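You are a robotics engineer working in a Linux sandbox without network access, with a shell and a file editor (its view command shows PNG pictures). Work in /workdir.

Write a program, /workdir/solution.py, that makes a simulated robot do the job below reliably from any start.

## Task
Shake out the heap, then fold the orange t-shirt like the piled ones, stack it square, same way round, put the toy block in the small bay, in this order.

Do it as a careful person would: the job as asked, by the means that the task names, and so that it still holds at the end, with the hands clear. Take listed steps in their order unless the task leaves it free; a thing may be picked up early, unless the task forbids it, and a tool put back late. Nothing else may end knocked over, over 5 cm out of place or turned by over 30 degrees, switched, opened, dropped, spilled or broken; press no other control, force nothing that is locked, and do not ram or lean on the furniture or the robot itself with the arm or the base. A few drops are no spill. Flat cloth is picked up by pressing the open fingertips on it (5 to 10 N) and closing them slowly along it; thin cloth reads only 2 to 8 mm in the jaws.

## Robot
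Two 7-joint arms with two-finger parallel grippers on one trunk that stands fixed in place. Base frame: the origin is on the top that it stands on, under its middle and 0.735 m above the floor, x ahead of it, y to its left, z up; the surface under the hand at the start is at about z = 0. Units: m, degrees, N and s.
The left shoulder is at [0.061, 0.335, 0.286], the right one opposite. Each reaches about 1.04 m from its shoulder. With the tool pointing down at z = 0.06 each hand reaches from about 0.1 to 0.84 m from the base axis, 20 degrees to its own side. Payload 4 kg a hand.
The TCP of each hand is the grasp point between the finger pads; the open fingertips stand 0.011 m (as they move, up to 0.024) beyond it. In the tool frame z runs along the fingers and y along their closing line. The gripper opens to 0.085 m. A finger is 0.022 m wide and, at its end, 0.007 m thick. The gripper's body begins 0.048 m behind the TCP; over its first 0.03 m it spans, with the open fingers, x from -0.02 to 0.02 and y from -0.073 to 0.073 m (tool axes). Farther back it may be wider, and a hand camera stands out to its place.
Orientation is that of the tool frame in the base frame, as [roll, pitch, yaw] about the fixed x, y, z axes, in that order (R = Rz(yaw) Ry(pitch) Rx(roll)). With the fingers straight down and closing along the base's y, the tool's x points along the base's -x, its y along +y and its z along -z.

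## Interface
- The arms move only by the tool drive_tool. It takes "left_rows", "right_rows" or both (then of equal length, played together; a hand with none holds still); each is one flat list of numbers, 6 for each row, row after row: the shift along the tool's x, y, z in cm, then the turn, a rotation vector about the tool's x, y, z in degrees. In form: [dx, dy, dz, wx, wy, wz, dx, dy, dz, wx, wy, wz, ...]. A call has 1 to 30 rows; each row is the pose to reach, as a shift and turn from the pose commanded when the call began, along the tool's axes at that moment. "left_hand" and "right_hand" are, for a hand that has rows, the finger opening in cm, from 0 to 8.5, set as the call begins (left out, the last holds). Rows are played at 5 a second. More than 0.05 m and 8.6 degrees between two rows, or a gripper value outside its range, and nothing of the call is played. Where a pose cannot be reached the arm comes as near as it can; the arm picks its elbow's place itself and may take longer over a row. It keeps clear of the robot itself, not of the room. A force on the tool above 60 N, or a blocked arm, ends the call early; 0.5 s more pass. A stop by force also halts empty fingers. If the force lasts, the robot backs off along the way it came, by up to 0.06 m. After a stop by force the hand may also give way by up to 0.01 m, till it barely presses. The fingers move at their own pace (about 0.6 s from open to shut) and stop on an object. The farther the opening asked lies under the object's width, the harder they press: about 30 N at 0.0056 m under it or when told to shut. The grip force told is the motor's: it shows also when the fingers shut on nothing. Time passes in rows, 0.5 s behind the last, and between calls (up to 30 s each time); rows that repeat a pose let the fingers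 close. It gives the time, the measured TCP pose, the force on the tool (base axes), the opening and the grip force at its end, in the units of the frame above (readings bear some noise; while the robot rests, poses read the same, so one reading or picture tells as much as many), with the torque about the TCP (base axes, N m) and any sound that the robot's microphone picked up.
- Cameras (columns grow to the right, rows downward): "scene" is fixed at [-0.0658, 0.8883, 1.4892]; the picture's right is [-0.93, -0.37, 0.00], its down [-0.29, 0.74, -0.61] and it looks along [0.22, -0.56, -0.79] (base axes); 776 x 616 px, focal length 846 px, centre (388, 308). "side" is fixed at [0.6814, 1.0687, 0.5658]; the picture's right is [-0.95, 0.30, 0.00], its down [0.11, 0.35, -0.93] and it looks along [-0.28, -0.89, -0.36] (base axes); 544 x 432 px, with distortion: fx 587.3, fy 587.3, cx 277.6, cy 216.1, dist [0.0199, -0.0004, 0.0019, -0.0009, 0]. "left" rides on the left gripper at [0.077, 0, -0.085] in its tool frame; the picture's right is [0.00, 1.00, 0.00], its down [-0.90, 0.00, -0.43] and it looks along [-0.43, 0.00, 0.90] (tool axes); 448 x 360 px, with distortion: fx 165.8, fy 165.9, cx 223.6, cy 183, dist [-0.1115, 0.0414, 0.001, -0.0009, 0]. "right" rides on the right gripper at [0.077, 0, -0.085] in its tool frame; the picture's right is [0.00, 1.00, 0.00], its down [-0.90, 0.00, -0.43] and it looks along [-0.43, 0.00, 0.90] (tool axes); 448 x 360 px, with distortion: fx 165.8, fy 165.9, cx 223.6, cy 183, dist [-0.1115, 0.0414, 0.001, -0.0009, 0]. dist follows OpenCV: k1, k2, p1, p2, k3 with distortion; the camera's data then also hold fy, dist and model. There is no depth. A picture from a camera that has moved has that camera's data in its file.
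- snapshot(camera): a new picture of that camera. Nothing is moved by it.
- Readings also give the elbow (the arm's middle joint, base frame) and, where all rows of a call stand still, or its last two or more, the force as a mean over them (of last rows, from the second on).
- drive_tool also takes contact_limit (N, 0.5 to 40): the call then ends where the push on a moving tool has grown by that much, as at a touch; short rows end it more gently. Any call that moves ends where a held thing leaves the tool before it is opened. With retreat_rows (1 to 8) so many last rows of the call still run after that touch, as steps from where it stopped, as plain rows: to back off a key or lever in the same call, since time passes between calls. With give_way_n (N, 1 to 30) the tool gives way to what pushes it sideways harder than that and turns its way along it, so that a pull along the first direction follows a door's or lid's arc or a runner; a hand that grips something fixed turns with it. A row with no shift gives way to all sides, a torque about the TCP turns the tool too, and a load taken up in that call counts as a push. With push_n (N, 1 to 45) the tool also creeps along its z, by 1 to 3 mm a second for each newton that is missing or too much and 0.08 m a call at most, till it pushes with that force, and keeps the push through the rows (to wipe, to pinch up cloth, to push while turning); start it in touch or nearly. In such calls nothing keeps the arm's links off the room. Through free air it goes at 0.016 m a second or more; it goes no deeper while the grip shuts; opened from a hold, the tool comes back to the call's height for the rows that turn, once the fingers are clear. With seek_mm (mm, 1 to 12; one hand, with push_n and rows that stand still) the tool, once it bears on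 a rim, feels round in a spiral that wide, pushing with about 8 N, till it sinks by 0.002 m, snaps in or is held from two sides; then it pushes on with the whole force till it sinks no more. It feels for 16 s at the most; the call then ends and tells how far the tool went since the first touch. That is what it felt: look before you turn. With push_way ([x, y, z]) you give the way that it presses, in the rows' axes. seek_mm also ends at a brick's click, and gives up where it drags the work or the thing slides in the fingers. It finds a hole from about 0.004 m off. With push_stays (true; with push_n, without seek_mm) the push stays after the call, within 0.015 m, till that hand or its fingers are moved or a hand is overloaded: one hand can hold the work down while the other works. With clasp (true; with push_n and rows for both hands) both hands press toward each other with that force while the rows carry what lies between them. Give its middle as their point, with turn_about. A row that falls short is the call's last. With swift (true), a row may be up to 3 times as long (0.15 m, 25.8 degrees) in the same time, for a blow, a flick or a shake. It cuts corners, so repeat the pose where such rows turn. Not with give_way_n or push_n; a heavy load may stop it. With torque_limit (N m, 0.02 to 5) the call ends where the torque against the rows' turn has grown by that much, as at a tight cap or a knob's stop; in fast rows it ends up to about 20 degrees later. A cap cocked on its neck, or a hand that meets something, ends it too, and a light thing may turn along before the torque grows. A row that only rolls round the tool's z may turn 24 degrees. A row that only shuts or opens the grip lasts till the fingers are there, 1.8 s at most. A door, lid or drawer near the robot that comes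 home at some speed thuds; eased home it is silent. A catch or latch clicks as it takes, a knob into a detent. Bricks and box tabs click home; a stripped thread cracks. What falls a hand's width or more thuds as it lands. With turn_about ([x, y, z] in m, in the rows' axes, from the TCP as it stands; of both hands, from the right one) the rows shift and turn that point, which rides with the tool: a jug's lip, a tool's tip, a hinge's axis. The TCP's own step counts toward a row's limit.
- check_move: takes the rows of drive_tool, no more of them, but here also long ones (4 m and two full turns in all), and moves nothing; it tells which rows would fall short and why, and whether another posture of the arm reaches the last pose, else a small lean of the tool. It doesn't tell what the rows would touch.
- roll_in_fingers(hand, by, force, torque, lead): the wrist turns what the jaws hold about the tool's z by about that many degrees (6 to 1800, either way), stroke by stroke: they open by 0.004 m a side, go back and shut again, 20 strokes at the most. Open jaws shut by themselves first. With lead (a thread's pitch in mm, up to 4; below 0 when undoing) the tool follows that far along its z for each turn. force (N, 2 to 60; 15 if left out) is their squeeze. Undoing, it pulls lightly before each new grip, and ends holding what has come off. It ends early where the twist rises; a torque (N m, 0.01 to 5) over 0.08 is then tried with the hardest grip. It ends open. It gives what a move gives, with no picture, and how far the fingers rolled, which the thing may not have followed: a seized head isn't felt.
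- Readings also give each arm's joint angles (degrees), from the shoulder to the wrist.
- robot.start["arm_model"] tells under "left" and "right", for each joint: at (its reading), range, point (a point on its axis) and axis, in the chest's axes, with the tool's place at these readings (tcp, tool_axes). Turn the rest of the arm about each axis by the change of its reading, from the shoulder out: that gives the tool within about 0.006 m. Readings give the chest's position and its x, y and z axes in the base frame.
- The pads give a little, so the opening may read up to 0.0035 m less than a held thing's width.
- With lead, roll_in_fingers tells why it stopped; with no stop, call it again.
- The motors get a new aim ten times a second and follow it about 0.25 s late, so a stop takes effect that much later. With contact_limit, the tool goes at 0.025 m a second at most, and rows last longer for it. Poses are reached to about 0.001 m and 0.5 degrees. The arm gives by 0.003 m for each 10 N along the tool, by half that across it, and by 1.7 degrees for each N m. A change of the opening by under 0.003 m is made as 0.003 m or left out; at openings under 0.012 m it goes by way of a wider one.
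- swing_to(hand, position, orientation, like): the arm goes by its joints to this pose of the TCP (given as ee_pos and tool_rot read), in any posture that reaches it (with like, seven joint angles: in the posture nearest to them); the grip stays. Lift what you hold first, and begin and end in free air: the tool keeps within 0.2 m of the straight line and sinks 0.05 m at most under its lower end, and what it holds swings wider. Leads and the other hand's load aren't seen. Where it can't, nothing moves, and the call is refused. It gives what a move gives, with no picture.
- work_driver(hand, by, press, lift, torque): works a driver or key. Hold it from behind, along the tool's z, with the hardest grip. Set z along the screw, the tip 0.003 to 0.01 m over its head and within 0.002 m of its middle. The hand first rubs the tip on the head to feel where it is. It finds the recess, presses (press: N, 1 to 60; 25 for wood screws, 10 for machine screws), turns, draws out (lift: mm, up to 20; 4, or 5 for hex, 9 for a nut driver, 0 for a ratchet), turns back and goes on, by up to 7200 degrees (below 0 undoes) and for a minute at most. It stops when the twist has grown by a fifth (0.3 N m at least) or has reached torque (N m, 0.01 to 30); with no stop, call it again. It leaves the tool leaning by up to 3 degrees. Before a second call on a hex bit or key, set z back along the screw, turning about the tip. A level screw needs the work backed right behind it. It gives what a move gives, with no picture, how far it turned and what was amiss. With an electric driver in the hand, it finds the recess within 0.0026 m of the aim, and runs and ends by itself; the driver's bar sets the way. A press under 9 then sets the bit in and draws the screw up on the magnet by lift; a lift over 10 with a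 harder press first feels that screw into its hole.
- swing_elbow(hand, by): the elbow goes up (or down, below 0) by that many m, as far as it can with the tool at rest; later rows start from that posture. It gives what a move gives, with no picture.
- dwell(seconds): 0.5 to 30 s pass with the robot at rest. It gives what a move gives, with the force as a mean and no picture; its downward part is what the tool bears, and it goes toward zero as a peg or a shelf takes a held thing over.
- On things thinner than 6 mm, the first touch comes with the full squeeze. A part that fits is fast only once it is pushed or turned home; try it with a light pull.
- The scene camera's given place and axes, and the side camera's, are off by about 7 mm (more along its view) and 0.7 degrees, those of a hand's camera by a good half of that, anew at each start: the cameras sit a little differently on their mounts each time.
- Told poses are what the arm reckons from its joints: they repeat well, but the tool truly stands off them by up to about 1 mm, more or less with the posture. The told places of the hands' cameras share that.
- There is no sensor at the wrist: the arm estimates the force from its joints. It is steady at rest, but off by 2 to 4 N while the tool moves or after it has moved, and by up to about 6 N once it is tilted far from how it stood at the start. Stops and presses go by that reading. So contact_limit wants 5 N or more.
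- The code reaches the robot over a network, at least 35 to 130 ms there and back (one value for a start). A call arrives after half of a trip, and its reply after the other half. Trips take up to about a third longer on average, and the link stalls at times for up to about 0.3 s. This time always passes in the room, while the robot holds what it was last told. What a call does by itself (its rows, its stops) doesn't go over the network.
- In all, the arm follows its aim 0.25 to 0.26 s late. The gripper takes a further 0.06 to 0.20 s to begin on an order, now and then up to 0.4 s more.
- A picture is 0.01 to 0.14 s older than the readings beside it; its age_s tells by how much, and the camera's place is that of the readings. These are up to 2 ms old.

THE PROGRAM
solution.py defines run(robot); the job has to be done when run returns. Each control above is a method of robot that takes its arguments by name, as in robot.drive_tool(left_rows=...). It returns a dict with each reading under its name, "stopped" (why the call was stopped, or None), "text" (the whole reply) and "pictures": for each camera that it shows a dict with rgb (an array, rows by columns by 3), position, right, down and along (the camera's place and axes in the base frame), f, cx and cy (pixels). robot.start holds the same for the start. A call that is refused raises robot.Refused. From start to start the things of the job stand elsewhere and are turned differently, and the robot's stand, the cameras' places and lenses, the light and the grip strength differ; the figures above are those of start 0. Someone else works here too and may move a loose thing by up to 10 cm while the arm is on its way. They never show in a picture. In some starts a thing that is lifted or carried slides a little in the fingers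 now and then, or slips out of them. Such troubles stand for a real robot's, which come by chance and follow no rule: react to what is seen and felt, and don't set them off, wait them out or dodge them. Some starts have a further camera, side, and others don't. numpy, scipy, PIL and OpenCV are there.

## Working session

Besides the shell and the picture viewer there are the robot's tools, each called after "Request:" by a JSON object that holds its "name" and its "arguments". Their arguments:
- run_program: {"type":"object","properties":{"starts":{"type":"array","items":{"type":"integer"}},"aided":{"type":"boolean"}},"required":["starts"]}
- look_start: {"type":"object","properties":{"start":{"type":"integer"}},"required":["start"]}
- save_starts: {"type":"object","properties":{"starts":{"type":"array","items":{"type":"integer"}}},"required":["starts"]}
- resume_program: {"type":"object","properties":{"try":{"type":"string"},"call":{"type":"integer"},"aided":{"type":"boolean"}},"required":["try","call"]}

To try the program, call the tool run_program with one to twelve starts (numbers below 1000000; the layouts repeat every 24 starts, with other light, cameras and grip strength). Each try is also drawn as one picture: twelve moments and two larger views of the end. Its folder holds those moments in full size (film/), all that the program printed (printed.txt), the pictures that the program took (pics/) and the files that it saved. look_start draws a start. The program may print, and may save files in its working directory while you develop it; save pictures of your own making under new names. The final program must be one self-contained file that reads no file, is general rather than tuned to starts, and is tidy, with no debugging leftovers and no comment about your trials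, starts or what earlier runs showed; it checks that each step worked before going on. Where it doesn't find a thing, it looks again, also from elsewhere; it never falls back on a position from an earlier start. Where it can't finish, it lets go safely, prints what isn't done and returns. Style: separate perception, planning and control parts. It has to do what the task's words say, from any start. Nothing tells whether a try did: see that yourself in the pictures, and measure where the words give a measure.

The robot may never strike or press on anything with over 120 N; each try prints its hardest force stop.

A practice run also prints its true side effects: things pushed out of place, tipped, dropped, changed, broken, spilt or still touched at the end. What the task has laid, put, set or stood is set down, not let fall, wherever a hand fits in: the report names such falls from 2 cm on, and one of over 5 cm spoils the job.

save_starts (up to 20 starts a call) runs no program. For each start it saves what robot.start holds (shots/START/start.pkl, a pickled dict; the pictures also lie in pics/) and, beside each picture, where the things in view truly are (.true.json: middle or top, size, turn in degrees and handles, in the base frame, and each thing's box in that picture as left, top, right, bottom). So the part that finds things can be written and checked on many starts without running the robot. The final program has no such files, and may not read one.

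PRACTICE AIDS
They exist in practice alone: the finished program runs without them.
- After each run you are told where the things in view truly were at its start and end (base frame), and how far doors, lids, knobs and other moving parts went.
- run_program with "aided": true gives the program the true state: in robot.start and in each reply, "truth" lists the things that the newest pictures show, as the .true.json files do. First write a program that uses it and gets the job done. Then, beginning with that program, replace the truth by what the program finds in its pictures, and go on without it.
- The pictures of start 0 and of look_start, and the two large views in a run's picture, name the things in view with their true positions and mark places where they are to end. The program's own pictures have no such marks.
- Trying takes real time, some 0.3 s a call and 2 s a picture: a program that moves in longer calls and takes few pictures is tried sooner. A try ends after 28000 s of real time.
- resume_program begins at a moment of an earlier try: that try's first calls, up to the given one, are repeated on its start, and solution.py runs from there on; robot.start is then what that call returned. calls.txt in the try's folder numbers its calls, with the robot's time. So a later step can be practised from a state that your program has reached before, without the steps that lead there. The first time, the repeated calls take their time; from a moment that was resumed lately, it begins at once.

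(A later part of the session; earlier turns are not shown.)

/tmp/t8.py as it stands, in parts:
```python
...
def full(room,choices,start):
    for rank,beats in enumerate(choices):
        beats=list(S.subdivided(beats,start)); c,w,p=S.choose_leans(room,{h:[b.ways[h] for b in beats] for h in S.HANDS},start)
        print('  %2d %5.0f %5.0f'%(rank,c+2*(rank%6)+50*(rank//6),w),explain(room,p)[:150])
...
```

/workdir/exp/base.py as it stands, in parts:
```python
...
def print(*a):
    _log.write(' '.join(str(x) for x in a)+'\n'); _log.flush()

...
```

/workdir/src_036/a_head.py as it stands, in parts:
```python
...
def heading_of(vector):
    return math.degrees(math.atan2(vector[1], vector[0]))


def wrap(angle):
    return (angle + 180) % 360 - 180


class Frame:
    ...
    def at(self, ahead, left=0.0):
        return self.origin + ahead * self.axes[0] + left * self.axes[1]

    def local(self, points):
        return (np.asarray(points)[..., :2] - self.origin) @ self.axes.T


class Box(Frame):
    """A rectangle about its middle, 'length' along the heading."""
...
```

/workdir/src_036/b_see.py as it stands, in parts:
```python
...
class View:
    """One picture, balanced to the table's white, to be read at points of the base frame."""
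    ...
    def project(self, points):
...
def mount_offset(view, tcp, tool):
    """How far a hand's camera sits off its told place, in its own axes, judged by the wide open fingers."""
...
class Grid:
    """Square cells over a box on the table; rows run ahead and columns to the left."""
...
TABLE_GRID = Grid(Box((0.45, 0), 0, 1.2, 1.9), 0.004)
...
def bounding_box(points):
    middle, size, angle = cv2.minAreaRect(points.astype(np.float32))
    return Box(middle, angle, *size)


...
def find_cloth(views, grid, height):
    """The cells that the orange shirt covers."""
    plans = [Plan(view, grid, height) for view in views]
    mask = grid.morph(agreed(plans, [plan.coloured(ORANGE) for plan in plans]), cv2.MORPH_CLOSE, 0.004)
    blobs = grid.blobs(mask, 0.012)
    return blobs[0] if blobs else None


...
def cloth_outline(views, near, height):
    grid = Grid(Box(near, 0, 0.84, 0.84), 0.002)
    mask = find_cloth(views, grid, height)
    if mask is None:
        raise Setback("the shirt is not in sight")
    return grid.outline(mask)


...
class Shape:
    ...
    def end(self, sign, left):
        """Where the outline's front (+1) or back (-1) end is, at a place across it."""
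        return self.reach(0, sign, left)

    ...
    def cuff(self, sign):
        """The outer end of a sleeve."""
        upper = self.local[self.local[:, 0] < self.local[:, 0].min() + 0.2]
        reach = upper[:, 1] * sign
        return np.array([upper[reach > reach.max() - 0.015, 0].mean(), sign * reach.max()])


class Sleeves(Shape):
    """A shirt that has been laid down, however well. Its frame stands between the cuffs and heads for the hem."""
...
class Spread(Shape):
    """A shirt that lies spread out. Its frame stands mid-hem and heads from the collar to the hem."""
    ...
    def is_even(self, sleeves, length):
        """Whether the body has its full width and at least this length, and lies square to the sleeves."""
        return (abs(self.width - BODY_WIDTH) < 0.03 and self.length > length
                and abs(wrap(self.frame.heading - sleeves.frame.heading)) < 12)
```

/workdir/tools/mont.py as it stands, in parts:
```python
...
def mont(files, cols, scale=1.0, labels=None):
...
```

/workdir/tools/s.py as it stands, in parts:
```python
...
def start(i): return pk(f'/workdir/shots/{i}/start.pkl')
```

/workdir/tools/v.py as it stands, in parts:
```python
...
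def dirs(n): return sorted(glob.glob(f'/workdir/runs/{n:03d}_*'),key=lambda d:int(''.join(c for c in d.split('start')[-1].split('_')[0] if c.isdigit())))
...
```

Request:
{"name": "run_program", "arguments": {"starts": [6343,6360,6386,6411,6438,6466,6493,6520,6545,6573,6599,6607]}}

```text
start 6343: the program ran to its end; ended at 339 s after 160 calls; force stops 0; side effects: none; picture: runs/036_start6343/film.png
truly, at the start (base frame, m): orange t-shirt middle [0.48, 0.159, 0.032], its own corners (two of the hem, then the upper outer ends) [[0.435, 0.093, 0.001], [0.473, 0.155, 0.001], [0.588, 0.137, 0.001], [0.386, 0.163, 0.001]], the middle of its top edge [0.55, 0.211, 0.005], 21% lying open; toy block middle [0.02, 0.149, 0.02], turned -25.0 degrees; small bay top [0.453, -0.422, 0.005], turned -41.0 degrees; folded teal t-shirt middle [0.563, -0.292, 0.036], turned -40.0 degrees; folded blue t-shirt middle [0.576, -0.285, 0.015], turned -43.0 degrees; memory tray middle [0.545, -0.318, 0.009], turned -41.0 degrees; blue towel middle [0.773, -0.099, 0.01], its own corners [[0.811, -0.322, 0.001], [0.995, -0.193, 0.001], [0.665, 0.116, 0.001], [0.569, -0.035, 0.001]], 59% lying open; packet of paper clips middle [0.532, 0.352, 0.021], turned -42.0 degrees
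truly, at the end (base frame, m): orange t-shirt middle [0.559, -0.299, 0.062], its own corners (two of the hem, then the upper outer ends) [[0.602, -0.214, 0.053], [0.656, -0.251, 0.051], [0.52, -0.216, 0.054], [0.594, -0.299, 0.062]], the middle of its top edge [0.629, -0.219, 0.048], 24% lying open; toy block middle [0.462, -0.42, 0.025], turned -131.0 degrees; small bay top [0.453, -0.422, 0.005], turned -41.0 degrees; folded teal t-shirt middle [0.563, -0.292, 0.036], turned -40.0 degrees; memory tray middle [0.545, -0.318, 0.009], turned -41.0 degrees; folded blue t-shirt middle [0.576, -0.285, 0.015], turned -43.0 degrees; brown shipping box back top flap middle [0.417, -0.489, -0.123], turned to 0.0 degrees (shut 90.0, open 0.0); brown shipping box left top flap middle [0.269, -0.347, -0.126], turned to 0.0 degrees (shut 90.0, open 0.0); brown shipping box back wall middle [0.351, -0.556, -0.123], turned to 178.0 degrees (shut 90.0, open 0.0); brown shipping box left wall middle [0.206, -0.411, -0.126], turned to 2.0 degrees (shut 90.0, open 0.0); brown shipping box back bottom flap middle [0.284, -0.622, -0.123], turned to 0.0 degrees (shut 90.0, open 0.0); brown shipping box left bottom flap middle [0.142, -0.474, -0.126], turned to 0.0 degrees (shut 90.0, open 0.0); brown shipping box front bottom flap middle [0.164, -0.502, -0.133], turned to 0.0 degrees (shut 90.0, open 0.0)
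truly, parts that move: brown shipping box left top flap turns from 90 (shut) to 0 (open) degrees: 0 at the start, 0 to 0 on the way, 0 at the end; brown shipping box back top flap turns from 90 (shut) to 0 (open) degrees: 0 at the start, 0 to 0 on the way, 0 at the end; brown shipping box left wall turns from 90 (shut) to 0 (open) degrees: 2 at the start, 2 to 2 on the way, 2 at the end; brown shipping box left bottom flap turns from 90 (shut) to 0 (open) degrees: 0 at the start, 0 to 0 on the way, 0 at the end; brown shipping box front bottom flap turns from 90 (shut) to 0 (open) degrees: 0 at the start, 0 to 0 on the way, 0 at the end; brown shipping box back wall turns from 90 (shut) to 0 (open) degrees: 178 at the start, 178 to 178 on the way, 178 at the end; brown shipping box right bottom flap turns from 90 (shut) to 0 (open) degrees: -0 at the start, -0 to -0 on the way, -0 at the end; brown shipping box back bottom flap turns from 90 (shut) to 0 (open) degrees: 0 at the start, 0 to 0 on the way, 0 at the end
The shirt is folded and stacked, and the block is in the small bay.

start 6360: the program ran to its end; ended at 252 s after 128 calls; force stops 0; side effects: none; picture: runs/036_start6360/film.png
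truly, at the start (base frame, m): orange t-shirt middle [0.646, -0.04, 0.032], its own corners (two of the hem, then the upper outer ends) [[0.567, -0.034, 0.001], [0.64, -0.036, 0.001], [0.682, -0.145, 0.001], [0.602, 0.043, 0.001]], the middle of its top edge [0.726, -0.074, 0.005], 21% lying open; toy block middle [0.347, 0.271, 0.02], turned -72.0 degrees; small bay top [0.247, -0.442, 0.005], turned -83.0 degrees; folded teal t-shirt middle [0.415, -0.418, 0.036], turned -82.0 degrees; folded blue t-shirt middle [0.429, -0.42, 0.015], turned -85.0 degrees; memory tray middle [0.385, -0.425, 0.009], turned -83.0 degrees; blue towel middle [0.727, -0.417, 0.01], its own corners [[0.596, -0.601, 0.001], [0.817, -0.64, 0.001], [0.802, -0.189, 0.001], [0.628, -0.227, 0.001]], 59% lying open
truly, at the end (base frame, m): orange t-shirt middle [0.408, -0.415, 0.06], its own corners (two of the hem, then the upper outer ends) [[0.493, -0.357, 0.053], [0.518, -0.43, 0.056], [0.433, -0.354, 0.062], [0.426, -0.465, 0.068]], the middle of its top edge [0.513, -0.403, 0.055], 25% lying open; toy block middle [0.25, -0.442, 0.025], turned 97.0 degrees; small bay top [0.247, -0.442, 0.005], turned -83.0 degrees; folded teal t-shirt middle [0.415, -0.418, 0.036], turned -82.0 degrees; memory tray middle [0.385, -0.425, 0.009], turned -83.0 degrees; folded blue t-shirt middle [0.429, -0.42, 0.015], turned -85.0 degrees; brown shipping box back bottom flap middle [0.011, -0.441, -0.123], turned to 0.0 degrees (shut 90.0, open 0.0); brown shipping box front bottom flap middle [0.011, -0.271, -0.133], turned to 0.0 degrees (shut 90.0, open 0.0); brown shipping box left bottom flap middle [0.015, -0.236, -0.126], turned to 0.0 degrees (shut 90.0, open 0.0)
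truly, parts that move: brown shipping box left bottom flap turns from 90 (shut) to 0 (open) degrees: 0 at the start, 0 to 0 on the way, 0 at the end; brown shipping box front bottom flap turns from 90 (shut) to 0 (open) degrees: 0 at the start, 0 to 0 on the way, 0 at the end; brown shipping box back bottom flap turns from 90 (shut) to 0 (open) degrees: 0 at the start, 0 to 0 on the way, 0 at the end
The shirt is folded and stacked, and the block is in the small bay.

start 6386: the program ran to its end; ended at 263 s after 127 calls; force stops 0; side effects: none; picture: runs/036_start6386/film.png
truly, at the start (base frame, m): orange t-shirt middle [0.666, 0.065, 0.032], its own corners (two of the hem, then the upper outer ends) [[0.588, 0.055, 0.001], [0.659, 0.068, 0.001], [0.722, -0.031, 0.001], [0.606, 0.137, 0.001]], the middle of its top edge [0.752, 0.048, 0.005], 21% lying open; toy block middle [0.301, 0.299, 0.02], turned -73.0 degrees; small bay top [0.204, -0.505, 0.005], turned -83.0 degrees; folded teal t-shirt middle [0.372, -0.479, 0.036], turned -81.0 degrees; folded blue t-shirt middle [0.386, -0.48, 0.015], turned -84.0 degrees
truly, at the end (base frame, m): orange t-shirt middle [0.359, -0.479, 0.062], its own corners (two of the hem, then the upper outer ends) [[0.445, -0.434, 0.057], [0.471, -0.507, 0.053], [0.398, -0.418, 0.064], [0.393, -0.521, 0.067]], the middle of its top edge [0.459, -0.467, 0.054], 24% lying open; toy block middle [0.203, -0.511, 0.025], turned 8.0 degrees; small bay top [0.204, -0.505, 0.005], turned -83.0 degrees; folded teal t-shirt middle [0.372, -0.479, 0.036], turned -81.0 degrees; memory tray middle [0.342, -0.487, 0.009], turned -83.0 degrees; folded blue t-shirt middle [0.386, -0.48, 0.015],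 turned -84.0 degrees
The shirt is folded and stacked, and the block is in the small bay.

start 6411: the program ran to its end; ended at 248 s after 119 calls; force stops 0; side effects: none; picture: runs/036_start6411/film.png
truly, at the start (base frame, m): orange t-shirt middle [0.709, 0.169, 0.032], its own corners (two of the hem, then the upper outer ends) [[0.632, 0.151, 0.001], [0.702, 0.171, 0.001], [0.774, 0.08, 0.001], [0.643, 0.235, 0.001]], the middle of its top edge [0.796, 0.16, 0.005], 20% lying open; toy block middle [0.388, 0.463, 0.02], turned -97.0 degrees; small bay top [0.234, -0.313, 0.005], turned -68.0 degrees; folded teal t-shirt middle [0.39, -0.246, 0.036], turned -67.0 degrees; folded blue t-shirt middle [0.403, -0.25, 0.015], turned -69.0 degrees; memory tray middle [0.363, -0.261, 0.009], turned -68.0 degrees
truly, at the end (base frame, m): orange t-shirt middle [0.38, -0.244, 0.063], its own corners (two of the hem, then the upper outer ends) [[0.449, -0.177, 0.055], [0.511, -0.283, 0.057], [0.382, -0.187, 0.06], [0.367, -0.219, 0.067]], the middle of its top edge [0.476, -0.185, 0.048], 26% lying open; toy block middle [0.241, -0.318, 0.025], turned -157.0 degrees; small bay top [0.234, -0.313, 0.005], turned -68.0 degrees; folded teal t-shirt middle [0.39, -0.246, 0.036], turned -67.0 degrees; memory tray middle [0.363, -0.261, 0.009], turned -68.0 degrees; folded blue t-shirt middle [0.403, -0.25, 0.015], turned -69.0 degrees
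The shirt is folded and stacked, and the block is in the small bay.

start 6438: the program ran to its end; ended at 250 s after 124 calls; force stops 0; side effects: none; picture: runs/036_start6438/film.png
truly, at the start (base frame, m): orange t-shirt middle [0.631, -0.012, 0.032], its own corners (two of the hem, then the upper outer ends) [[0.552, -0.016, 0.001], [0.624, -0.008, 0.001], [0.681, -0.11, 0.001], [0.576, 0.065, 0.001]], the middle of its top edge [0.715, -0.034, 0.005], 20% lying open; toy block middle [0.385, 0.291, 0.02], turned -67.0 degrees; small bay top [0.257, -0.448, 0.005], turned -92.0 degrees; folded teal t-shirt middle [0.427, -0.45, 0.036], turned -91.0 degrees; folded blue t-shirt middle [0.437, -0.459, 0.015], turned -93.0 degrees; memory tray middle [0.396, -0.452, 0.009], turned -92.0 degrees; blue towel middle [0.727, -0.417, 0.01], its own corners [[0.596, -0.601, 0.001], [0.817, -0.64, 0.001], [0.802, -0.189, 0.001], [0.628, -0.227, 0.001]], 59% lying open
truly, at the end (base frame, m): orange t-shirt middle [0.425, -0.449, 0.06], its own corners (two of the hem, then the upper outer ends) [[0.523, -0.409, 0.056], [0.525, -0.507, 0.056], [0.49, -0.418, 0.063], [0.45, -0.513, 0.067]], the middle of its top edge [0.534, -0.443, 0.048], 27% lying open; toy block middle [0.259, -0.449, 0.025], turned -1.0 degrees; small bay top [0.257, -0.448, 0.005], turned -92.0 degrees; folded teal t-shirt middle [0.427, -0.45, 0.036], turned -91.0 degrees; memory tray middle [0.396, -0.452, 0.009], turned -92.0 degrees; folded blue t-shirt middle [0.437, -0.459, 0.015], turned -93.0 degrees
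The shirt is folded and stacked, and the block is in the small bay.

start 6466: the program ran to its end; ended at 254 s after 123 calls; force stops 0; side effects: none; picture: runs/036_start6466/film.png
truly, at the start (base frame, m): orange t-shirt middle [0.681, 0.275, 0.032], its own corners (two of the hem, then the upper outer ends) [[0.603, 0.288, 0.001], [0.675, 0.28, 0.001], [0.708, 0.169, 0.001], [0.644, 0.362, 0.001]], the middle of its top edge [0.758, 0.235, 0.005], 21% lying open; toy block middle [0.363, 0.556, 0.02], turned -99.0 degrees; small bay top [0.21, -0.212, 0.005], turned -89.0 degrees; folded teal t-shirt middle [0.38, -0.205, 0.036], turned -87.0 degrees; folded blue t-shirt middle [0.391, -0.211, 0.015], turned -90.0 degrees; memory tray middle [0.349, -0.209, 0.009], turned -89.0 degrees
truly, at the end (base frame, m): orange t-shirt middle [0.371, -0.202, 0.06], its own corners (two of the hem, then the upper outer ends) [[0.46, -0.171, 0.064], [0.458, -0.254, 0.052], [0.395, -0.159, 0.059], [0.416, -0.246, 0.072]], the middle of its top edge [0.475, -0.184, 0.054], 27% lying open; toy block middle [0.211, -0.214, 0.025], turned -179.0 degrees; small bay top [0.21, -0.212, 0.005], turned -89.0 degrees; folded teal t-shirt middle [0.38, -0.205, 0.036], turned -87.0 degrees; memory tray middle [0.349, -0.209, 0.009], turned -89.0 degrees; folded blue t-shirt middle [0.391, -0.211, 0.015], turned -90.0 degrees; brown shipping box back bottom flap middle [0.011, -0.191, -0.123], turned to 0.0 degrees (shut 90.0, open 0.0); brown shipping box front bottom flap middle [0.011, -0.021, -0.133], turned to 0.0 degrees (shut 90.0, open 0.0); brown shipping box left bottom flap middle [0.015, 0.014, -0.126], turned to 0.0 degrees (shut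 90.0, open 0.0)
truly, parts that move: brown shipping box left bottom flap turns from 90 (shut) to 0 (open) degrees: 0 at the start, 0 to 0 on the way, 0 at the end; brown shipping box front bottom flap turns from 90 (shut) to 0 (open) degrees: 0 at the start, 0 to 0 on the way, 0 at the end; brown shipping box back bottom flap turns from 90 (shut) to 0 (open) degrees: 0 at the start, 0 to 0 on the way, 0 at the end
The shirt is folded and stacked, and the block is in the small bay.

start 6493: the program ran to its end; ended at 335 s after 169 calls; force stops 0; side effects: none; picture: runs/036_start6493/film.png
truly, at the start (base frame, m): orange t-shirt middle [0.646, -0.011, 0.032], its own corners (two of the hem, then the upper outer ends) [[0.568, 0.003, 0.001], [0.64, -0.006, 0.001], [0.672, -0.118, 0.001], [0.61, 0.077, 0.001]], the middle of its top edge [0.723, -0.051, 0.005], 20% lying open; toy block middle [0.389, 0.256, 0.02], turned -108.0 degrees; small bay top [0.238, -0.431, 0.005], turned -108.0 degrees; folded teal t-shirt middle [0.401, -0.48, 0.036], turned -107.0 degrees; folded blue t-shirt middle [0.407, -0.49, 0.015], turned -109.0 degrees; memory tray middle [0.37, -0.473, 0.009], turned -108.0 degrees
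truly, at the end (base frame, m): orange t-shirt middle [0.392, -0.48, 0.061], its own corners (two of the hem, then the upper outer ends) [[0.487, -0.495, 0.064], [0.478, -0.556, 0.052], [0.471, -0.444, 0.058], [0.389, -0.523, 0.064]], the middle of its top edge [0.494, -0.51, 0.058], 25% lying open; toy block middle [0.237, -0.431, 0.025], turned 72.0 degrees; small bay top [0.238, -0.431, 0.005], turned -108.0 degrees; folded teal t-shirt middle [0.401, -0.48, 0.036], turned -107.0 degrees; memory tray middle [0.37, -0.473, 0.009], turned -108.0 degrees; folded blue t-shirt middle [0.407, -0.49, 0.015], turned -109.0 degrees
The shirt is folded and stacked, and the block is in the small bay.

start 6520: the program ran to its end; ended at 247 s after 122 calls; force stops 0; side effects: none; picture: runs/036_start6520/film.png
truly, at the start (base frame, m): orange t-shirt middle [0.645, 0.215, 0.032], its own corners (two of the hem, then the upper outer ends) [[0.565, 0.215, 0.001], [0.638, 0.219, 0.001], [0.688, 0.114, 0.001], [0.594, 0.295, 0.001]], the middle of its top edge [0.727, 0.188, 0.005], 20% lying open; toy block middle [0.373, 0.562, 0.02], turned -97.0 degrees; small bay top [0.223, -0.242, 0.005], turned -73.0 degrees; folded teal t-shirt middle [0.384, -0.187, 0.036], turned -71.0 degrees; folded blue t-shirt middle [0.397, -0.188, 0.015], turned -74.0 degrees; memory tray middle [0.355, -0.2, 0.009], turned -73.0 degrees
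truly, at the end (base frame, m): orange t-shirt middle [0.375, -0.189, 0.061], its own corners (two of the hem, then the upper outer ends) [[0.455, -0.13, 0.063], [0.485, -0.202, 0.054], [0.387, -0.136, 0.058], [0.411, -0.226, 0.068]], the middle of its top edge [0.473, -0.153, 0.054], 25% lying open; toy block middle [0.224, -0.243, 0.025], turned -163.0 degrees; small bay top [0.223, -0.242, 0.005], turned -73.0 degrees; folded teal t-shirt middle [0.384, -0.187, 0.036], turned -71.0 degrees; memory tray middle [0.355, -0.2, 0.009], turned -73.0 degrees; folded blue t-shirt middle [0.397, -0.188, 0.015], turned -74.0 degrees; brown shipping box back bottom flap middle [0.011, -0.191, -0.123], turned to 0.0 degrees (shut 90.0, open 0.0); brown shipping box right bottom flap middle [0.015, -0.226, -0.13], turned to -0.0 degrees (shut 90.0, open 0.0); brown shipping box front bottom flap middle [0.011, -0.021, -0.133], turned to 0.0 degrees (shut 90.0, open 0.0); brown shipping box left bottom flap middle [0.015, 0.014, -0.126], turned to 0.0 degrees (shut 90.0, open 0.0)
truly, parts that move: brown shipping box left bottom flap turns from 90 (shut) to 0 (open) degrees: 0 at the start, 0 to 0 on the way, 0 at the end; brown shipping box front bottom flap turns from 90 (shut) to 0 (open) degrees: 0 at the start, 0 to 0 on the way, 0 at the end; brown shipping box back bottom flap turns from 90 (shut) to 0 (open) degrees: 0 at the start, 0 to 0 on the way, 0 at the end; brown shipping box right bottom flap turns from 90 (shut) to 0 (open) degrees: -0 at the start, -0 to -0 on the way, -0 at the end
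The shirt is folded and stacked, and the block is in the small bay.

start 6545: the program ran to its end; ended at 264 s after 127 calls; force stops 0; side effects: none; picture: runs/036_start6545/film.png
truly, at the start (base frame, m): orange t-shirt middle [0.63, 0.015, 0.032], its own corners (two of the hem, then the upper outer ends) [[0.556, -0.015, 0.001], [0.622, 0.016, 0.001], [0.709, -0.062, 0.001], [0.553, 0.07, 0.001]], the middle of its top edge [0.716, 0.021, 0.005], 21% lying open; toy block middle [0.336, 0.238, 0.02], turned -86.0 degrees; small bay top [0.175, -0.555, 0.005], turned -93.0 degrees; blue towel middle [0.677, -0.467, 0.01], its own corners [[0.546, -0.651, 0.001], [0.767, -0.69, 0.001], [0.752, -0.239, 0.001], [0.578, -0.277, 0.001]], 59% lying open; folded teal t-shirt middle [0.345, -0.562, 0.036], turned -92.0 degrees; folded blue t-shirt middle [0.355, -0.573, 0.015], turned -95.0 degrees; memory tray middle [0.314, -0.564, 0.009], turned -93.0 degrees
truly, at the end (base frame, m): orange t-shirt middle [0.334, -0.557, 0.061], its own corners (two of the hem, then the upper outer ends) [[0.438, -0.529, 0.058], [0.438, -0.617, 0.057], [0.382, -0.53, 0.06], [0.356, -0.616, 0.061]], the middle of its top edge [0.442, -0.549, 0.057], 26% lying open; toy block middle [0.179, -0.555, 0.025], turned 177.0 degrees; small bay top [0.175, -0.555, 0.005], turned -93.0 degrees; folded teal t-shirt middle [0.345, -0.562, 0.036], turned -92.0 degrees; memory tray middle [0.314, -0.564, 0.009], turned -93.0 degrees; folded blue t-shirt middle [0.355, -0.573, 0.015], turned -95.0 degrees
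The shirt is folded and stacked, and the block is in the small bay.

start 6573: the program ran to its end; ended at 274 s after 145 calls; force stops 0; side effects: none; picture: runs/036_start6573/film.png
truly, at the start (base frame, m): orange t-shirt middle [0.637, 0.138, 0.032], its own corners (two of the hem, then the upper outer ends) [[0.559, 0.124, 0.001], [0.63, 0.14, 0.001], [0.698, 0.046, 0.001], [0.573, 0.207, 0.001]], the middle of its top edge [0.723, 0.125, 0.005], 21% lying open; toy block middle [0.359, 0.4, 0.02], turned -104.0 degrees; small bay top [0.217, -0.449, 0.005], turned -69.0 degrees; folded teal t-shirt middle [0.375, -0.385, 0.036], turned -68.0 degrees; folded blue t-shirt middle [0.388, -0.388, 0.015], turned -71.0 degrees; memory tray middle [0.347, -0.399, 0.009], turned -69.0 degrees
truly, at the end (base frame, m): orange t-shirt middle [0.366, -0.39, 0.061], its own corners (two of the hem, then the upper outer ends) [[0.444, -0.31, 0.057], [0.485, -0.416, 0.058], [0.419, -0.349, 0.058], [0.405, -0.432, 0.069]], the middle of its top edge [0.454, -0.348, 0.055], 26% lying open; toy block middle [0.222, -0.449, 0.025], turned 111.0 degrees; small bay top [0.217, -0.449, 0.005], turned -69.0 degrees; folded teal t-shirt middle [0.375, -0.385, 0.036], turned -68.0 degrees; memory tray middle [0.347, -0.399, 0.009], turned -69.0 degrees; folded blue t-shirt middle [0.388, -0.388, 0.015], turned -71.0 degrees
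The shirt is folded and stacked, and the block is in the small bay.

start 6599: the program ran to its end; ended at 233 s after 120 calls; force stops 0; side effects: none; picture: runs/036_start6599/film.png
truly, at the start (base frame, m): orange t-shirt middle [0.597, 0.271, 0.032], its own corners (two of the hem, then the upper outer ends) [[0.518, 0.274, 0.001], [0.59, 0.275, 0.001], [0.637, 0.168, 0.001], [0.549, 0.353, 0.001]], the middle of its top edge [0.678, 0.241, 0.005], 21% lying open; toy block middle [0.302, 0.579, 0.02], turned -81.0 degrees; small bay top [0.173, -0.102, 0.005], turned -98.0 degrees; folded teal t-shirt middle [0.342, -0.122, 0.036], turned -97.0 degrees; folded blue t-shirt middle [0.351, -0.137, 0.015], turned -99.0 degrees; memory tray middle [0.311, -0.121, 0.009], turned -98.0 degrees; blue towel middle [0.677, -0.117, 0.01], its own corners [[0.546, -0.301, 0.001], [0.767, -0.34, 0.001], [0.752, 0.111, 0.001], [0.578, 0.073, 0.001]], 59% lying open
truly, at the end (base frame, m): orange t-shirt middle [0.336, -0.12, 0.06], its own corners (two of the hem, then the upper outer ends) [[0.433, -0.097, 0.057], [0.413, -0.173, 0.057], [0.395, -0.071, 0.06], [0.357, -0.174, 0.078]], the middle of its top edge [0.442, -0.129, 0.049], 26% lying open; toy block middle [0.177, -0.105, 0.025], turned 172.0 degrees; small bay top [0.173, -0.102, 0.005], turned -98.0 degrees; folded teal t-shirt middle [0.342, -0.122, 0.036], turned -97.0 degrees; memory tray middle [0.311, -0.121, 0.009], turned -98.0 degrees; folded blue t-shirt middle [0.351, -0.137, 0.015], turned -99.0 degrees; brown shipping box back bottom flap middle [-0.039, -0.141, -0.123], turned to 0.0 degrees (shut 90.0, open 0.0)
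truly, parts that move: brown shipping box left bottom flap turns from 90 (shut) to 0 (open) degrees: 0 at the start, 0 to 0 on the way, 0 at the end; brown shipping box front bottom flap turns from 90 (shut) to 0 (open) degrees: 0 at the start, 0 to 0 on the way, 0 at the end; brown shipping box back bottom flap turns from 90 (shut) to 0 (open) degrees: 0 at the start, 0 to 0 on the way, 0 at the end
The shirt is folded and stacked, and the block is in the small bay.

start 6607: the program ran to its end; ended at 243 s after 125 calls; force stops 0; side effects: none; picture: runs/036_start6607/film.png
truly, at the start (base frame, m): orange t-shirt middle [0.48, 0.159, 0.032], its own corners (two of the hem, then the upper outer ends) [[0.435, 0.093, 0.001], [0.473, 0.155, 0.001], [0.588, 0.137, 0.001], [0.386, 0.163, 0.001]], the middle of its top edge [0.55, 0.211, 0.005], 21% lying open; toy block middle [0.02, 0.149, 0.02], turned -25.0 degrees; small bay top [0.453, -0.422, 0.005], turned -41.0 degrees; folded teal t-shirt middle [0.563, -0.292, 0.036], turned -40.0 degrees; folded blue t-shirt middle [0.576, -0.285, 0.015], turned -43.0 degrees; memory tray middle [0.545, -0.318, 0.009], turned -41.0 degrees; packet of paper clips middle [0.532, 0.352, 0.021], turned -42.0 degrees; packet of rubber bands middle [0.615, 0.275, 0.03], turned -45.0 degrees; packet of labels middle [0.452, 0.426, 0.025], turned -48.0 degrees
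truly, at the end (base frame, m): orange t-shirt middle [0.55, -0.306, 0.063], its own corners (two of the hem, then the upper outer ends) [[0.592, -0.205, 0.055], [0.651, -0.246, 0.051], [0.552, -0.234, 0.065], [0.572, -0.328, 0.073]], the middle of its top edge [0.612, -0.222, 0.054], 24% lying open; toy block middle [0.452, -0.42, 0.025], turned -131.0 degrees; small bay top [0.453, -0.422, 0.005], turned -41.0 degrees; folded teal t-shirt middle [0.563, -0.292, 0.036], turned -40.0 degrees; memory tray middle [0.545, -0.318, 0.009], turned -41.0 degrees; folded blue t-shirt middle [0.576, -0.285, 0.015], turned -43.0 degrees; brown shipping box back bottom flap middle [0.284, -0.622, -0.123], turned to 0.0 degrees (shut 90.0, open 0.0); brown shipping box left bottom flap middle [0.142, -0.474, -0.126], turned to 0.0 degrees (shut 90.0, open 0.0); brown shipping box front bottom flap middle [0.164, -0.502, -0.133], turned to 0.0 degrees (shut 90.0, open 0.0)
truly, parts that move: brown shipping box left bottom flap turns from 90 (shut) to 0 (open) degrees: 0 at the start, 0 to 0 on the way, 0 at the end; brown shipping box front bottom flap turns from 90 (shut) to 0 (open) degrees: 0 at the start, 0 to 0 on the way, 0 at the end; brown shipping box right bottom flap turns from 90 (shut) to 0 (open) degrees: -0 at the start, -0 to -0 on the way, -0 at the end; brown shipping box back bottom flap turns from 90 (shut) to 0 (open) degrees: 0 at the start, 0 to 0 on the way, 0 at the end
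The shirt is folded and stacked, and the block is in the small bay.
```

```bash
cd /workdir && cp solution.py out/solution_036.py && python -m tools.judge 36
```

```text
start      pileL pileW | fitL fitW minL minW | past pile F L B R | stick F L B R | offA offL turn | calls time
 6343/ 7  208  172 |  209  167  225  182 |    5   -7   -8    0 |   16    6    1    9 |    4   -7    1 | 160 339.4 
 6360/ 0  207  173 |  207  176  217  191 |    3    6   -9   -9 |    8    6    3    8 |    4    4    3 | 128 252.1 
 6386/ 2  211  172 |  203  181  212  192 |  -11    5   -6   -2 |    7    4    2    9 |   -3    3    1 | 127 262.7 
 6411/ 3  208  172 |  216  174  229  194 |    9    7   -9   -2 |   10    8    2   13 |    8    4    2 | 119 247.6 
 6438/ 6  210  171 |  212  183  225  194 |    5    4   -8    1 |    8    3    5    8 |    6    0    0 | 124 249.6 
 6466/10  208  171 |  216  184  228  187 |    3    9   -4   -9 |    9    2    3    2 |    2    9    2 | 123 253.8 
 6493/13  209  173 |  213  165  228  175 |   -0   -6   -5    0 |   12    4    1    7 |    3   -4   -3 | 169 335.4 
 6520/16  208  173 |  209  172  217  185 |   -5   -0   -6   -3 |    8    7    1    7 |   -1   -2   -0 | 122 247.0 
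 6545/17  209  171 |  207  182  215  188 |   -8    8   -8   -6 |    6    3    3    3 |   -1    6   -2 | 127 263.6 
 6573/21  211  173 |  204  192  214  203 |   -6    5   -9   13 |    9    3    2    8 |    2   -4   -2 | 145 274.2 
 6599/23  209  171 |  217  181  227  191 |    4    5   -5   -2 |    8    6    3    5 |    6    4   -0 | 120 232.5 
 6607/ 7  209  172 |  200  166  217  175 |  -12   -0   -5   -3 |   11   16    2    7 |   -4   -0    1 | 125 243.0 
mean  210  177  221  188   -2    3   -6   -1    9    6    2    7    2    1
sd      5    8    6    8    7    5    2    5    3    4    1    3    4    4
```

View /workdir/out/a.png

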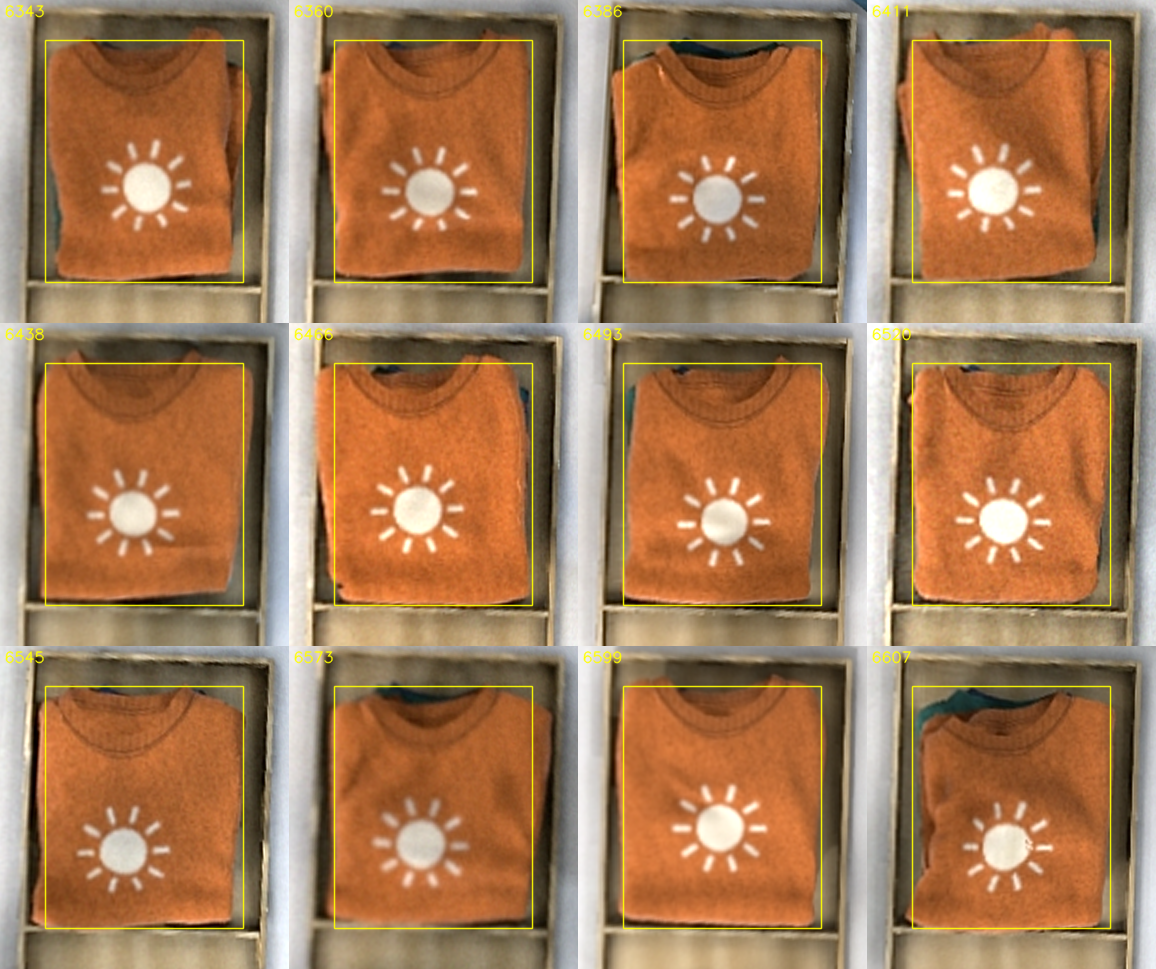

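```bash
cd /workdir && cat > tools/looks.py <<'EOF'
"""python -m tools.looks RUN start..: every pair of overhead looks of a clean run, flattened (out/b.png)"""
from tools.s import *
S=mod()
def load(f):
    p={k:(np.array(v,float) if isinstance(v,list) else v) for k,v in json.load(open(f[:-4]+'.json')).items()}
    p['rgb']=cv2.imread(f)[...,::-1].copy(); return p
def cal(d,h):
    p0=load(d+f'/pics/000_{h}.png'); axes=np.array([p0[k] for k in ('right','down','along')]); own=np.array([[0,1,0],[-.9011,0,-.4335],[-.4335,0,.9011]])
    tool=axes.T@own; return S.mount_offset(S.View(p0,0.0853),p0['position']-tool@np.array([.077,0,-.085]),tool)
def pairs(d):
    fs=sorted(glob.glob(d+'/pics/*.png')); C=[cal(d,h) for h in S.HANDS]
    for a,b in zip(fs,fs[1:]):
        if a.endswith('_left.png') and b.endswith('_right.png') and '000_' not in a:
            yield os.path.basename(a)[:3],[S.View(load(f),0.02,c) for f,c in zip((a,b),C)]
def flat(V,c,h,size,res,z=0.005):
    g=S.Grid(S.Box(c,h,*size),res); X=np.dstack([g.points,np.full(g.points.shape[:2],z)]); out=np.zeros(X.shape); best=np.full(X.shape[:2],9.)
    for v in V:
        u,w=v.project(X); im=cv2.remap(v.camera['rgb'].astype(np.float32),u,w,cv2.INTER_CUBIC)*np.median(v.image/(v.camera['rgb']+4.),axis=(0,1))
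        dist=np.linalg.norm(X-v.position,axis=2)+(cv2.remap(v.clear,u,w,cv2.INTER_LINEAR)<0.99); k=dist<best; out[k]=im[k]; best=np.minimum(best,dist)
    return np.ascontiguousarray(np.clip(out*235,0,255).astype(np.uint8)[::-1,::-1,::-1])
if __name__=='__main__':
  ims=[]; lab=[]
  for n in sys.argv[2:]:
    d='runs/%03d_start%s'%(int(sys.argv[1]),n)
    for name,V in list(pairs(d))[2:]:
        m=S.find_cloth(V,S.TABLE_GRID,0.005)
        if m is None: continue
        c=S.bounding_box(S.TABLE_GRID.points[m]).origin; h=S.heading_of(V[0].position-V[1].position)-90
        ims.append(flat(V,c,h,(0.52,0.56),0.0019)); lab.append(n+' '+name)
  cv2.imwrite('out/b.png',mont(ims,5,1.0,lab))
EOF
python -m tools.looks 36 6343 6411 6607
```

```text
(no output)
```

View /workdir/out/b.png

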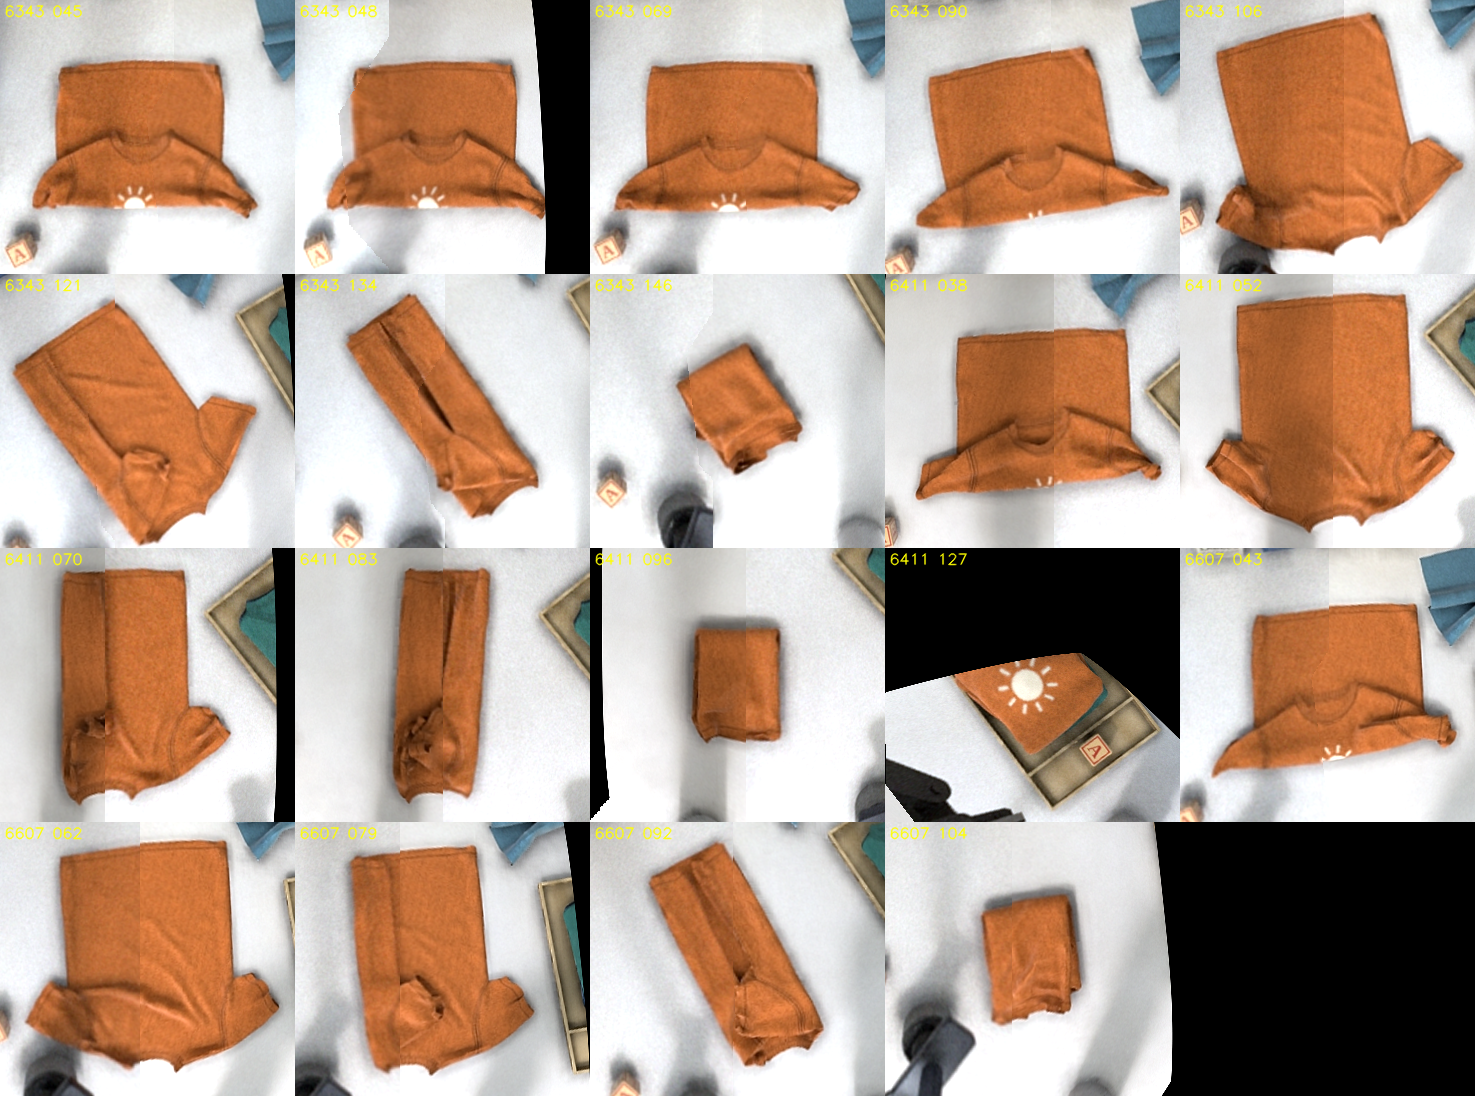

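```bash
cd /workdir && cat > tools/opened.py <<'EOF'
"""python -m tools.opened RUN..: the shirt as it was when accepted as spread (out/b.png), with measures"""
from tools.looks import *
def spread(d):
    last=None; before=None
    for name,V in list(pairs(d))[2:]:
        m=S.find_cloth(V,S.TABLE_GRID,0.005)
        if m is None: continue
        c=S.TABLE_GRID.points[m].mean(0); h=S.heading_of(V[0].position-V[1].position)-90
        try: o=S.cloth_outline(V,c,0.004); sp=S.Spread(o,h); sl=S.Sleeves(o,h)
        except Exception: continue
        if sl.apart and sp.is_even(sl,0.37): return name,V,sp,sl,before
        before=(name,V,sp,sl)
if __name__=='__main__':
  ims=[];lab=[]
  for r in sys.argv[1:]:
    for d in dirs(int(r)):
        n=d.split('start')[-1]; s=spread(d)
        if s is None: continue
        name,V,sp,sl,b=s; F=sp.frame
        print(n,'%2d'%(int(n)%24),'len %.3f w %.3f'%(sp.length,sp.width),'shoulders',np.round([sp.end(-1,y) for y in (0.14,0.11,0.06,0,-0.06,-0.11,-0.14)],3),'cuffs',sp.cuff(1).round(3),sp.cuff(-1).round(3),'hem moved',b[2].frame.local(F.origin).round(3),'turn %.0f'%S.wrap(F.heading-b[2].frame.heading))
        ims.append(flat(V,F.at(-0.22),F.heading,(0.47,0.54),0.0022)); lab.append(n)
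  cv2.imwrite('out/b.png',mont(ims,6,1.0,lab))
EOF
python -m tools.opened 35 36
```

```text
6055  7 len 0.394 w 0.317 shoulders [-0.366 -0.377 -0.395 -0.389 -0.414 -0.399 -0.384] cuffs [-0.312  0.231] [-0.311 -0.225] hem moved [-0.045  0.013] turn 3
6073  1 len 0.401 w 0.320 shoulders [-0.376 -0.389 -0.401 -0.395 -0.418 -0.4   -0.387] cuffs [-0.312  0.239] [-0.312 -0.234] hem moved [-0.042  0.005] turn 0
6100  4 len 0.403 w 0.317 shoulders [-0.378 -0.392 -0.408 -0.398 -0.419 -0.402 -0.392] cuffs [-0.313  0.235] [-0.306 -0.229] hem moved [-0.033  0.007] turn 1
6125  5 len 0.397 w 0.321 shoulders [-0.374 -0.386 -0.403 -0.394 -0.413 -0.397 -0.384] cuffs [-0.311  0.244] [-0.305 -0.229] hem moved [-0.038  0.009] turn 2
6152  8 len 0.408 w 0.315 shoulders [-0.383 -0.393 -0.411 -0.404 -0.424 -0.401 -0.385] cuffs [-0.313  0.232] [-0.306 -0.237] hem moved [-0.029  0.014] turn 3
6177  9 len 0.400 w 0.314 shoulders [-0.376 -0.387 -0.405 -0.397 -0.418 -0.395 -0.378] cuffs [-0.307  0.236] [-0.307 -0.228] hem moved [-0.036  0.001] turn 0
6203 11 len 0.407 w 0.321 shoulders [-0.385 -0.386 -0.42  -0.407 -0.416 -0.39  -0.382] cuffs [-0.314  0.237] [-0.309 -0.226] hem moved [-0.034  0.01 ] turn 2
6228 12 len 0.404 w 0.313 shoulders [-0.368 -0.38  -0.413 -0.404 -0.415 -0.394 -0.382] cuffs [-0.317  0.233] [-0.312 -0.225] hem moved [-0.05   0.007] turn 2
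6254 14 len 0.393 w 0.319 shoulders [-0.374 -0.387 -0.402 -0.39  -0.409 -0.39  -0.391] cuffs [-0.299  0.24 ] [-0.326 -0.237] hem moved [-0.048 -0.018] turn -3
6279 15 len 0.404 w 0.319 shoulders [-0.383 -0.393 -0.408 -0.4   -0.417 -0.404 -0.391] cuffs [-0.304  0.24 ] [-0.314 -0.231] hem moved [-0.035  0.012] turn 3
6308 20 len 0.402 w 0.319 shoulders [-0.384 -0.394 -0.409 -0.397 -0.415 -0.403 -0.385] cuffs [-0.312  0.241] [-0.311 -0.233] hem moved [-0.038  0.002] turn 1
6334 22 len 0.408 w 0.315 shoulders [-0.38  -0.395 -0.421 -0.406 -0.415 -0.398 -0.389] cuffs [-0.315  0.231] [-0.31  -0.235] hem moved [-0.036  0.012] turn 3
6343  7 len 0.405 w 0.319 shoulders [-0.385 -0.393 -0.409 -0.408 -0.417 -0.403 -0.391] cuffs [-0.315  0.227] [-0.315 -0.247] hem moved [-0.03  0.01] turn 3
6360  0 len 0.397 w 0.316 shoulders [-0.375 -0.386 -0.405 -0.396 -0.415 -0.394 -0.384] cuffs [-0.304  0.236] [-0.305 -0.227] hem moved [-0.042  0.003] turn 1
6386  2 len 0.398 w 0.321 shoulders [-0.373 -0.381 -0.401 -0.39  -0.418 -0.399 -0.381] cuffs [-0.305  0.235] [-0.313 -0.231] hem moved [-0.055  0.008] turn 3
6411  3 len 0.411 w 0.321 shoulders [-0.375 -0.393 -0.419 -0.413 -0.426 -0.404 -0.392] cuffs [-0.306  0.231] [-0.31  -0.235] hem moved [-0.041  0.   ] turn 1
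6438  6 len 0.410 w 0.312 shoulders [-0.385 -0.396 -0.419 -0.41  -0.417 -0.397 -0.387] cuffs [-0.312  0.24 ] [-0.319 -0.231] hem moved [-0.043 -0.017] turn -1
6466 10 len 0.402 w 0.310 shoulders [-0.383 -0.394 -0.41  -0.4   -0.417 -0.391 -0.373] cuffs [-0.301  0.226] [-0.298 -0.218] hem moved [-0.051  0.01 ] turn 5
6493 13 len 0.403 w 0.322 shoulders [-0.379 -0.392 -0.41  -0.393 -0.417 -0.4   -0.389] cuffs [-0.308  0.239] [-0.323 -0.245] hem moved [-0.05   0.021] turn 5
6520 16 len 0.404 w 0.312 shoulders [-0.383 -0.396 -0.411 -0.402 -0.417 -0.402 -0.386] cuffs [-0.313  0.237] [-0.3   -0.222] hem moved [-0.042  0.006] turn 3
6545 17 len 0.415 w 0.312 shoulders [-0.387 -0.403 -0.426 -0.413 -0.422 -0.393 -0.381] cuffs [-0.314  0.234] [-0.302 -0.216] hem moved [-0.051 -0.003] turn 1
6573 21 len 0.388 w 0.320 shoulders [-0.364 -0.374 -0.392 -0.384 -0.406 -0.394 -0.382] cuffs [-0.302  0.238] [-0.305 -0.232] hem moved [-0.044  0.022] turn 4
6599 23 len 0.403 w 0.320 shoulders [-0.378 -0.393 -0.408 -0.398 -0.412 -0.398 -0.388] cuffs [-0.306  0.245] [-0.31  -0.235] hem moved [-0.038  0.019] turn 4
6607  7 len 0.401 w 0.314 shoulders [-0.367 -0.381 -0.407 -0.401 -0.412 -0.399 -0.39 ] cuffs [-0.304  0.242] [-0.32  -0.231] hem moved [-0.046  0.001] turn 1
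```

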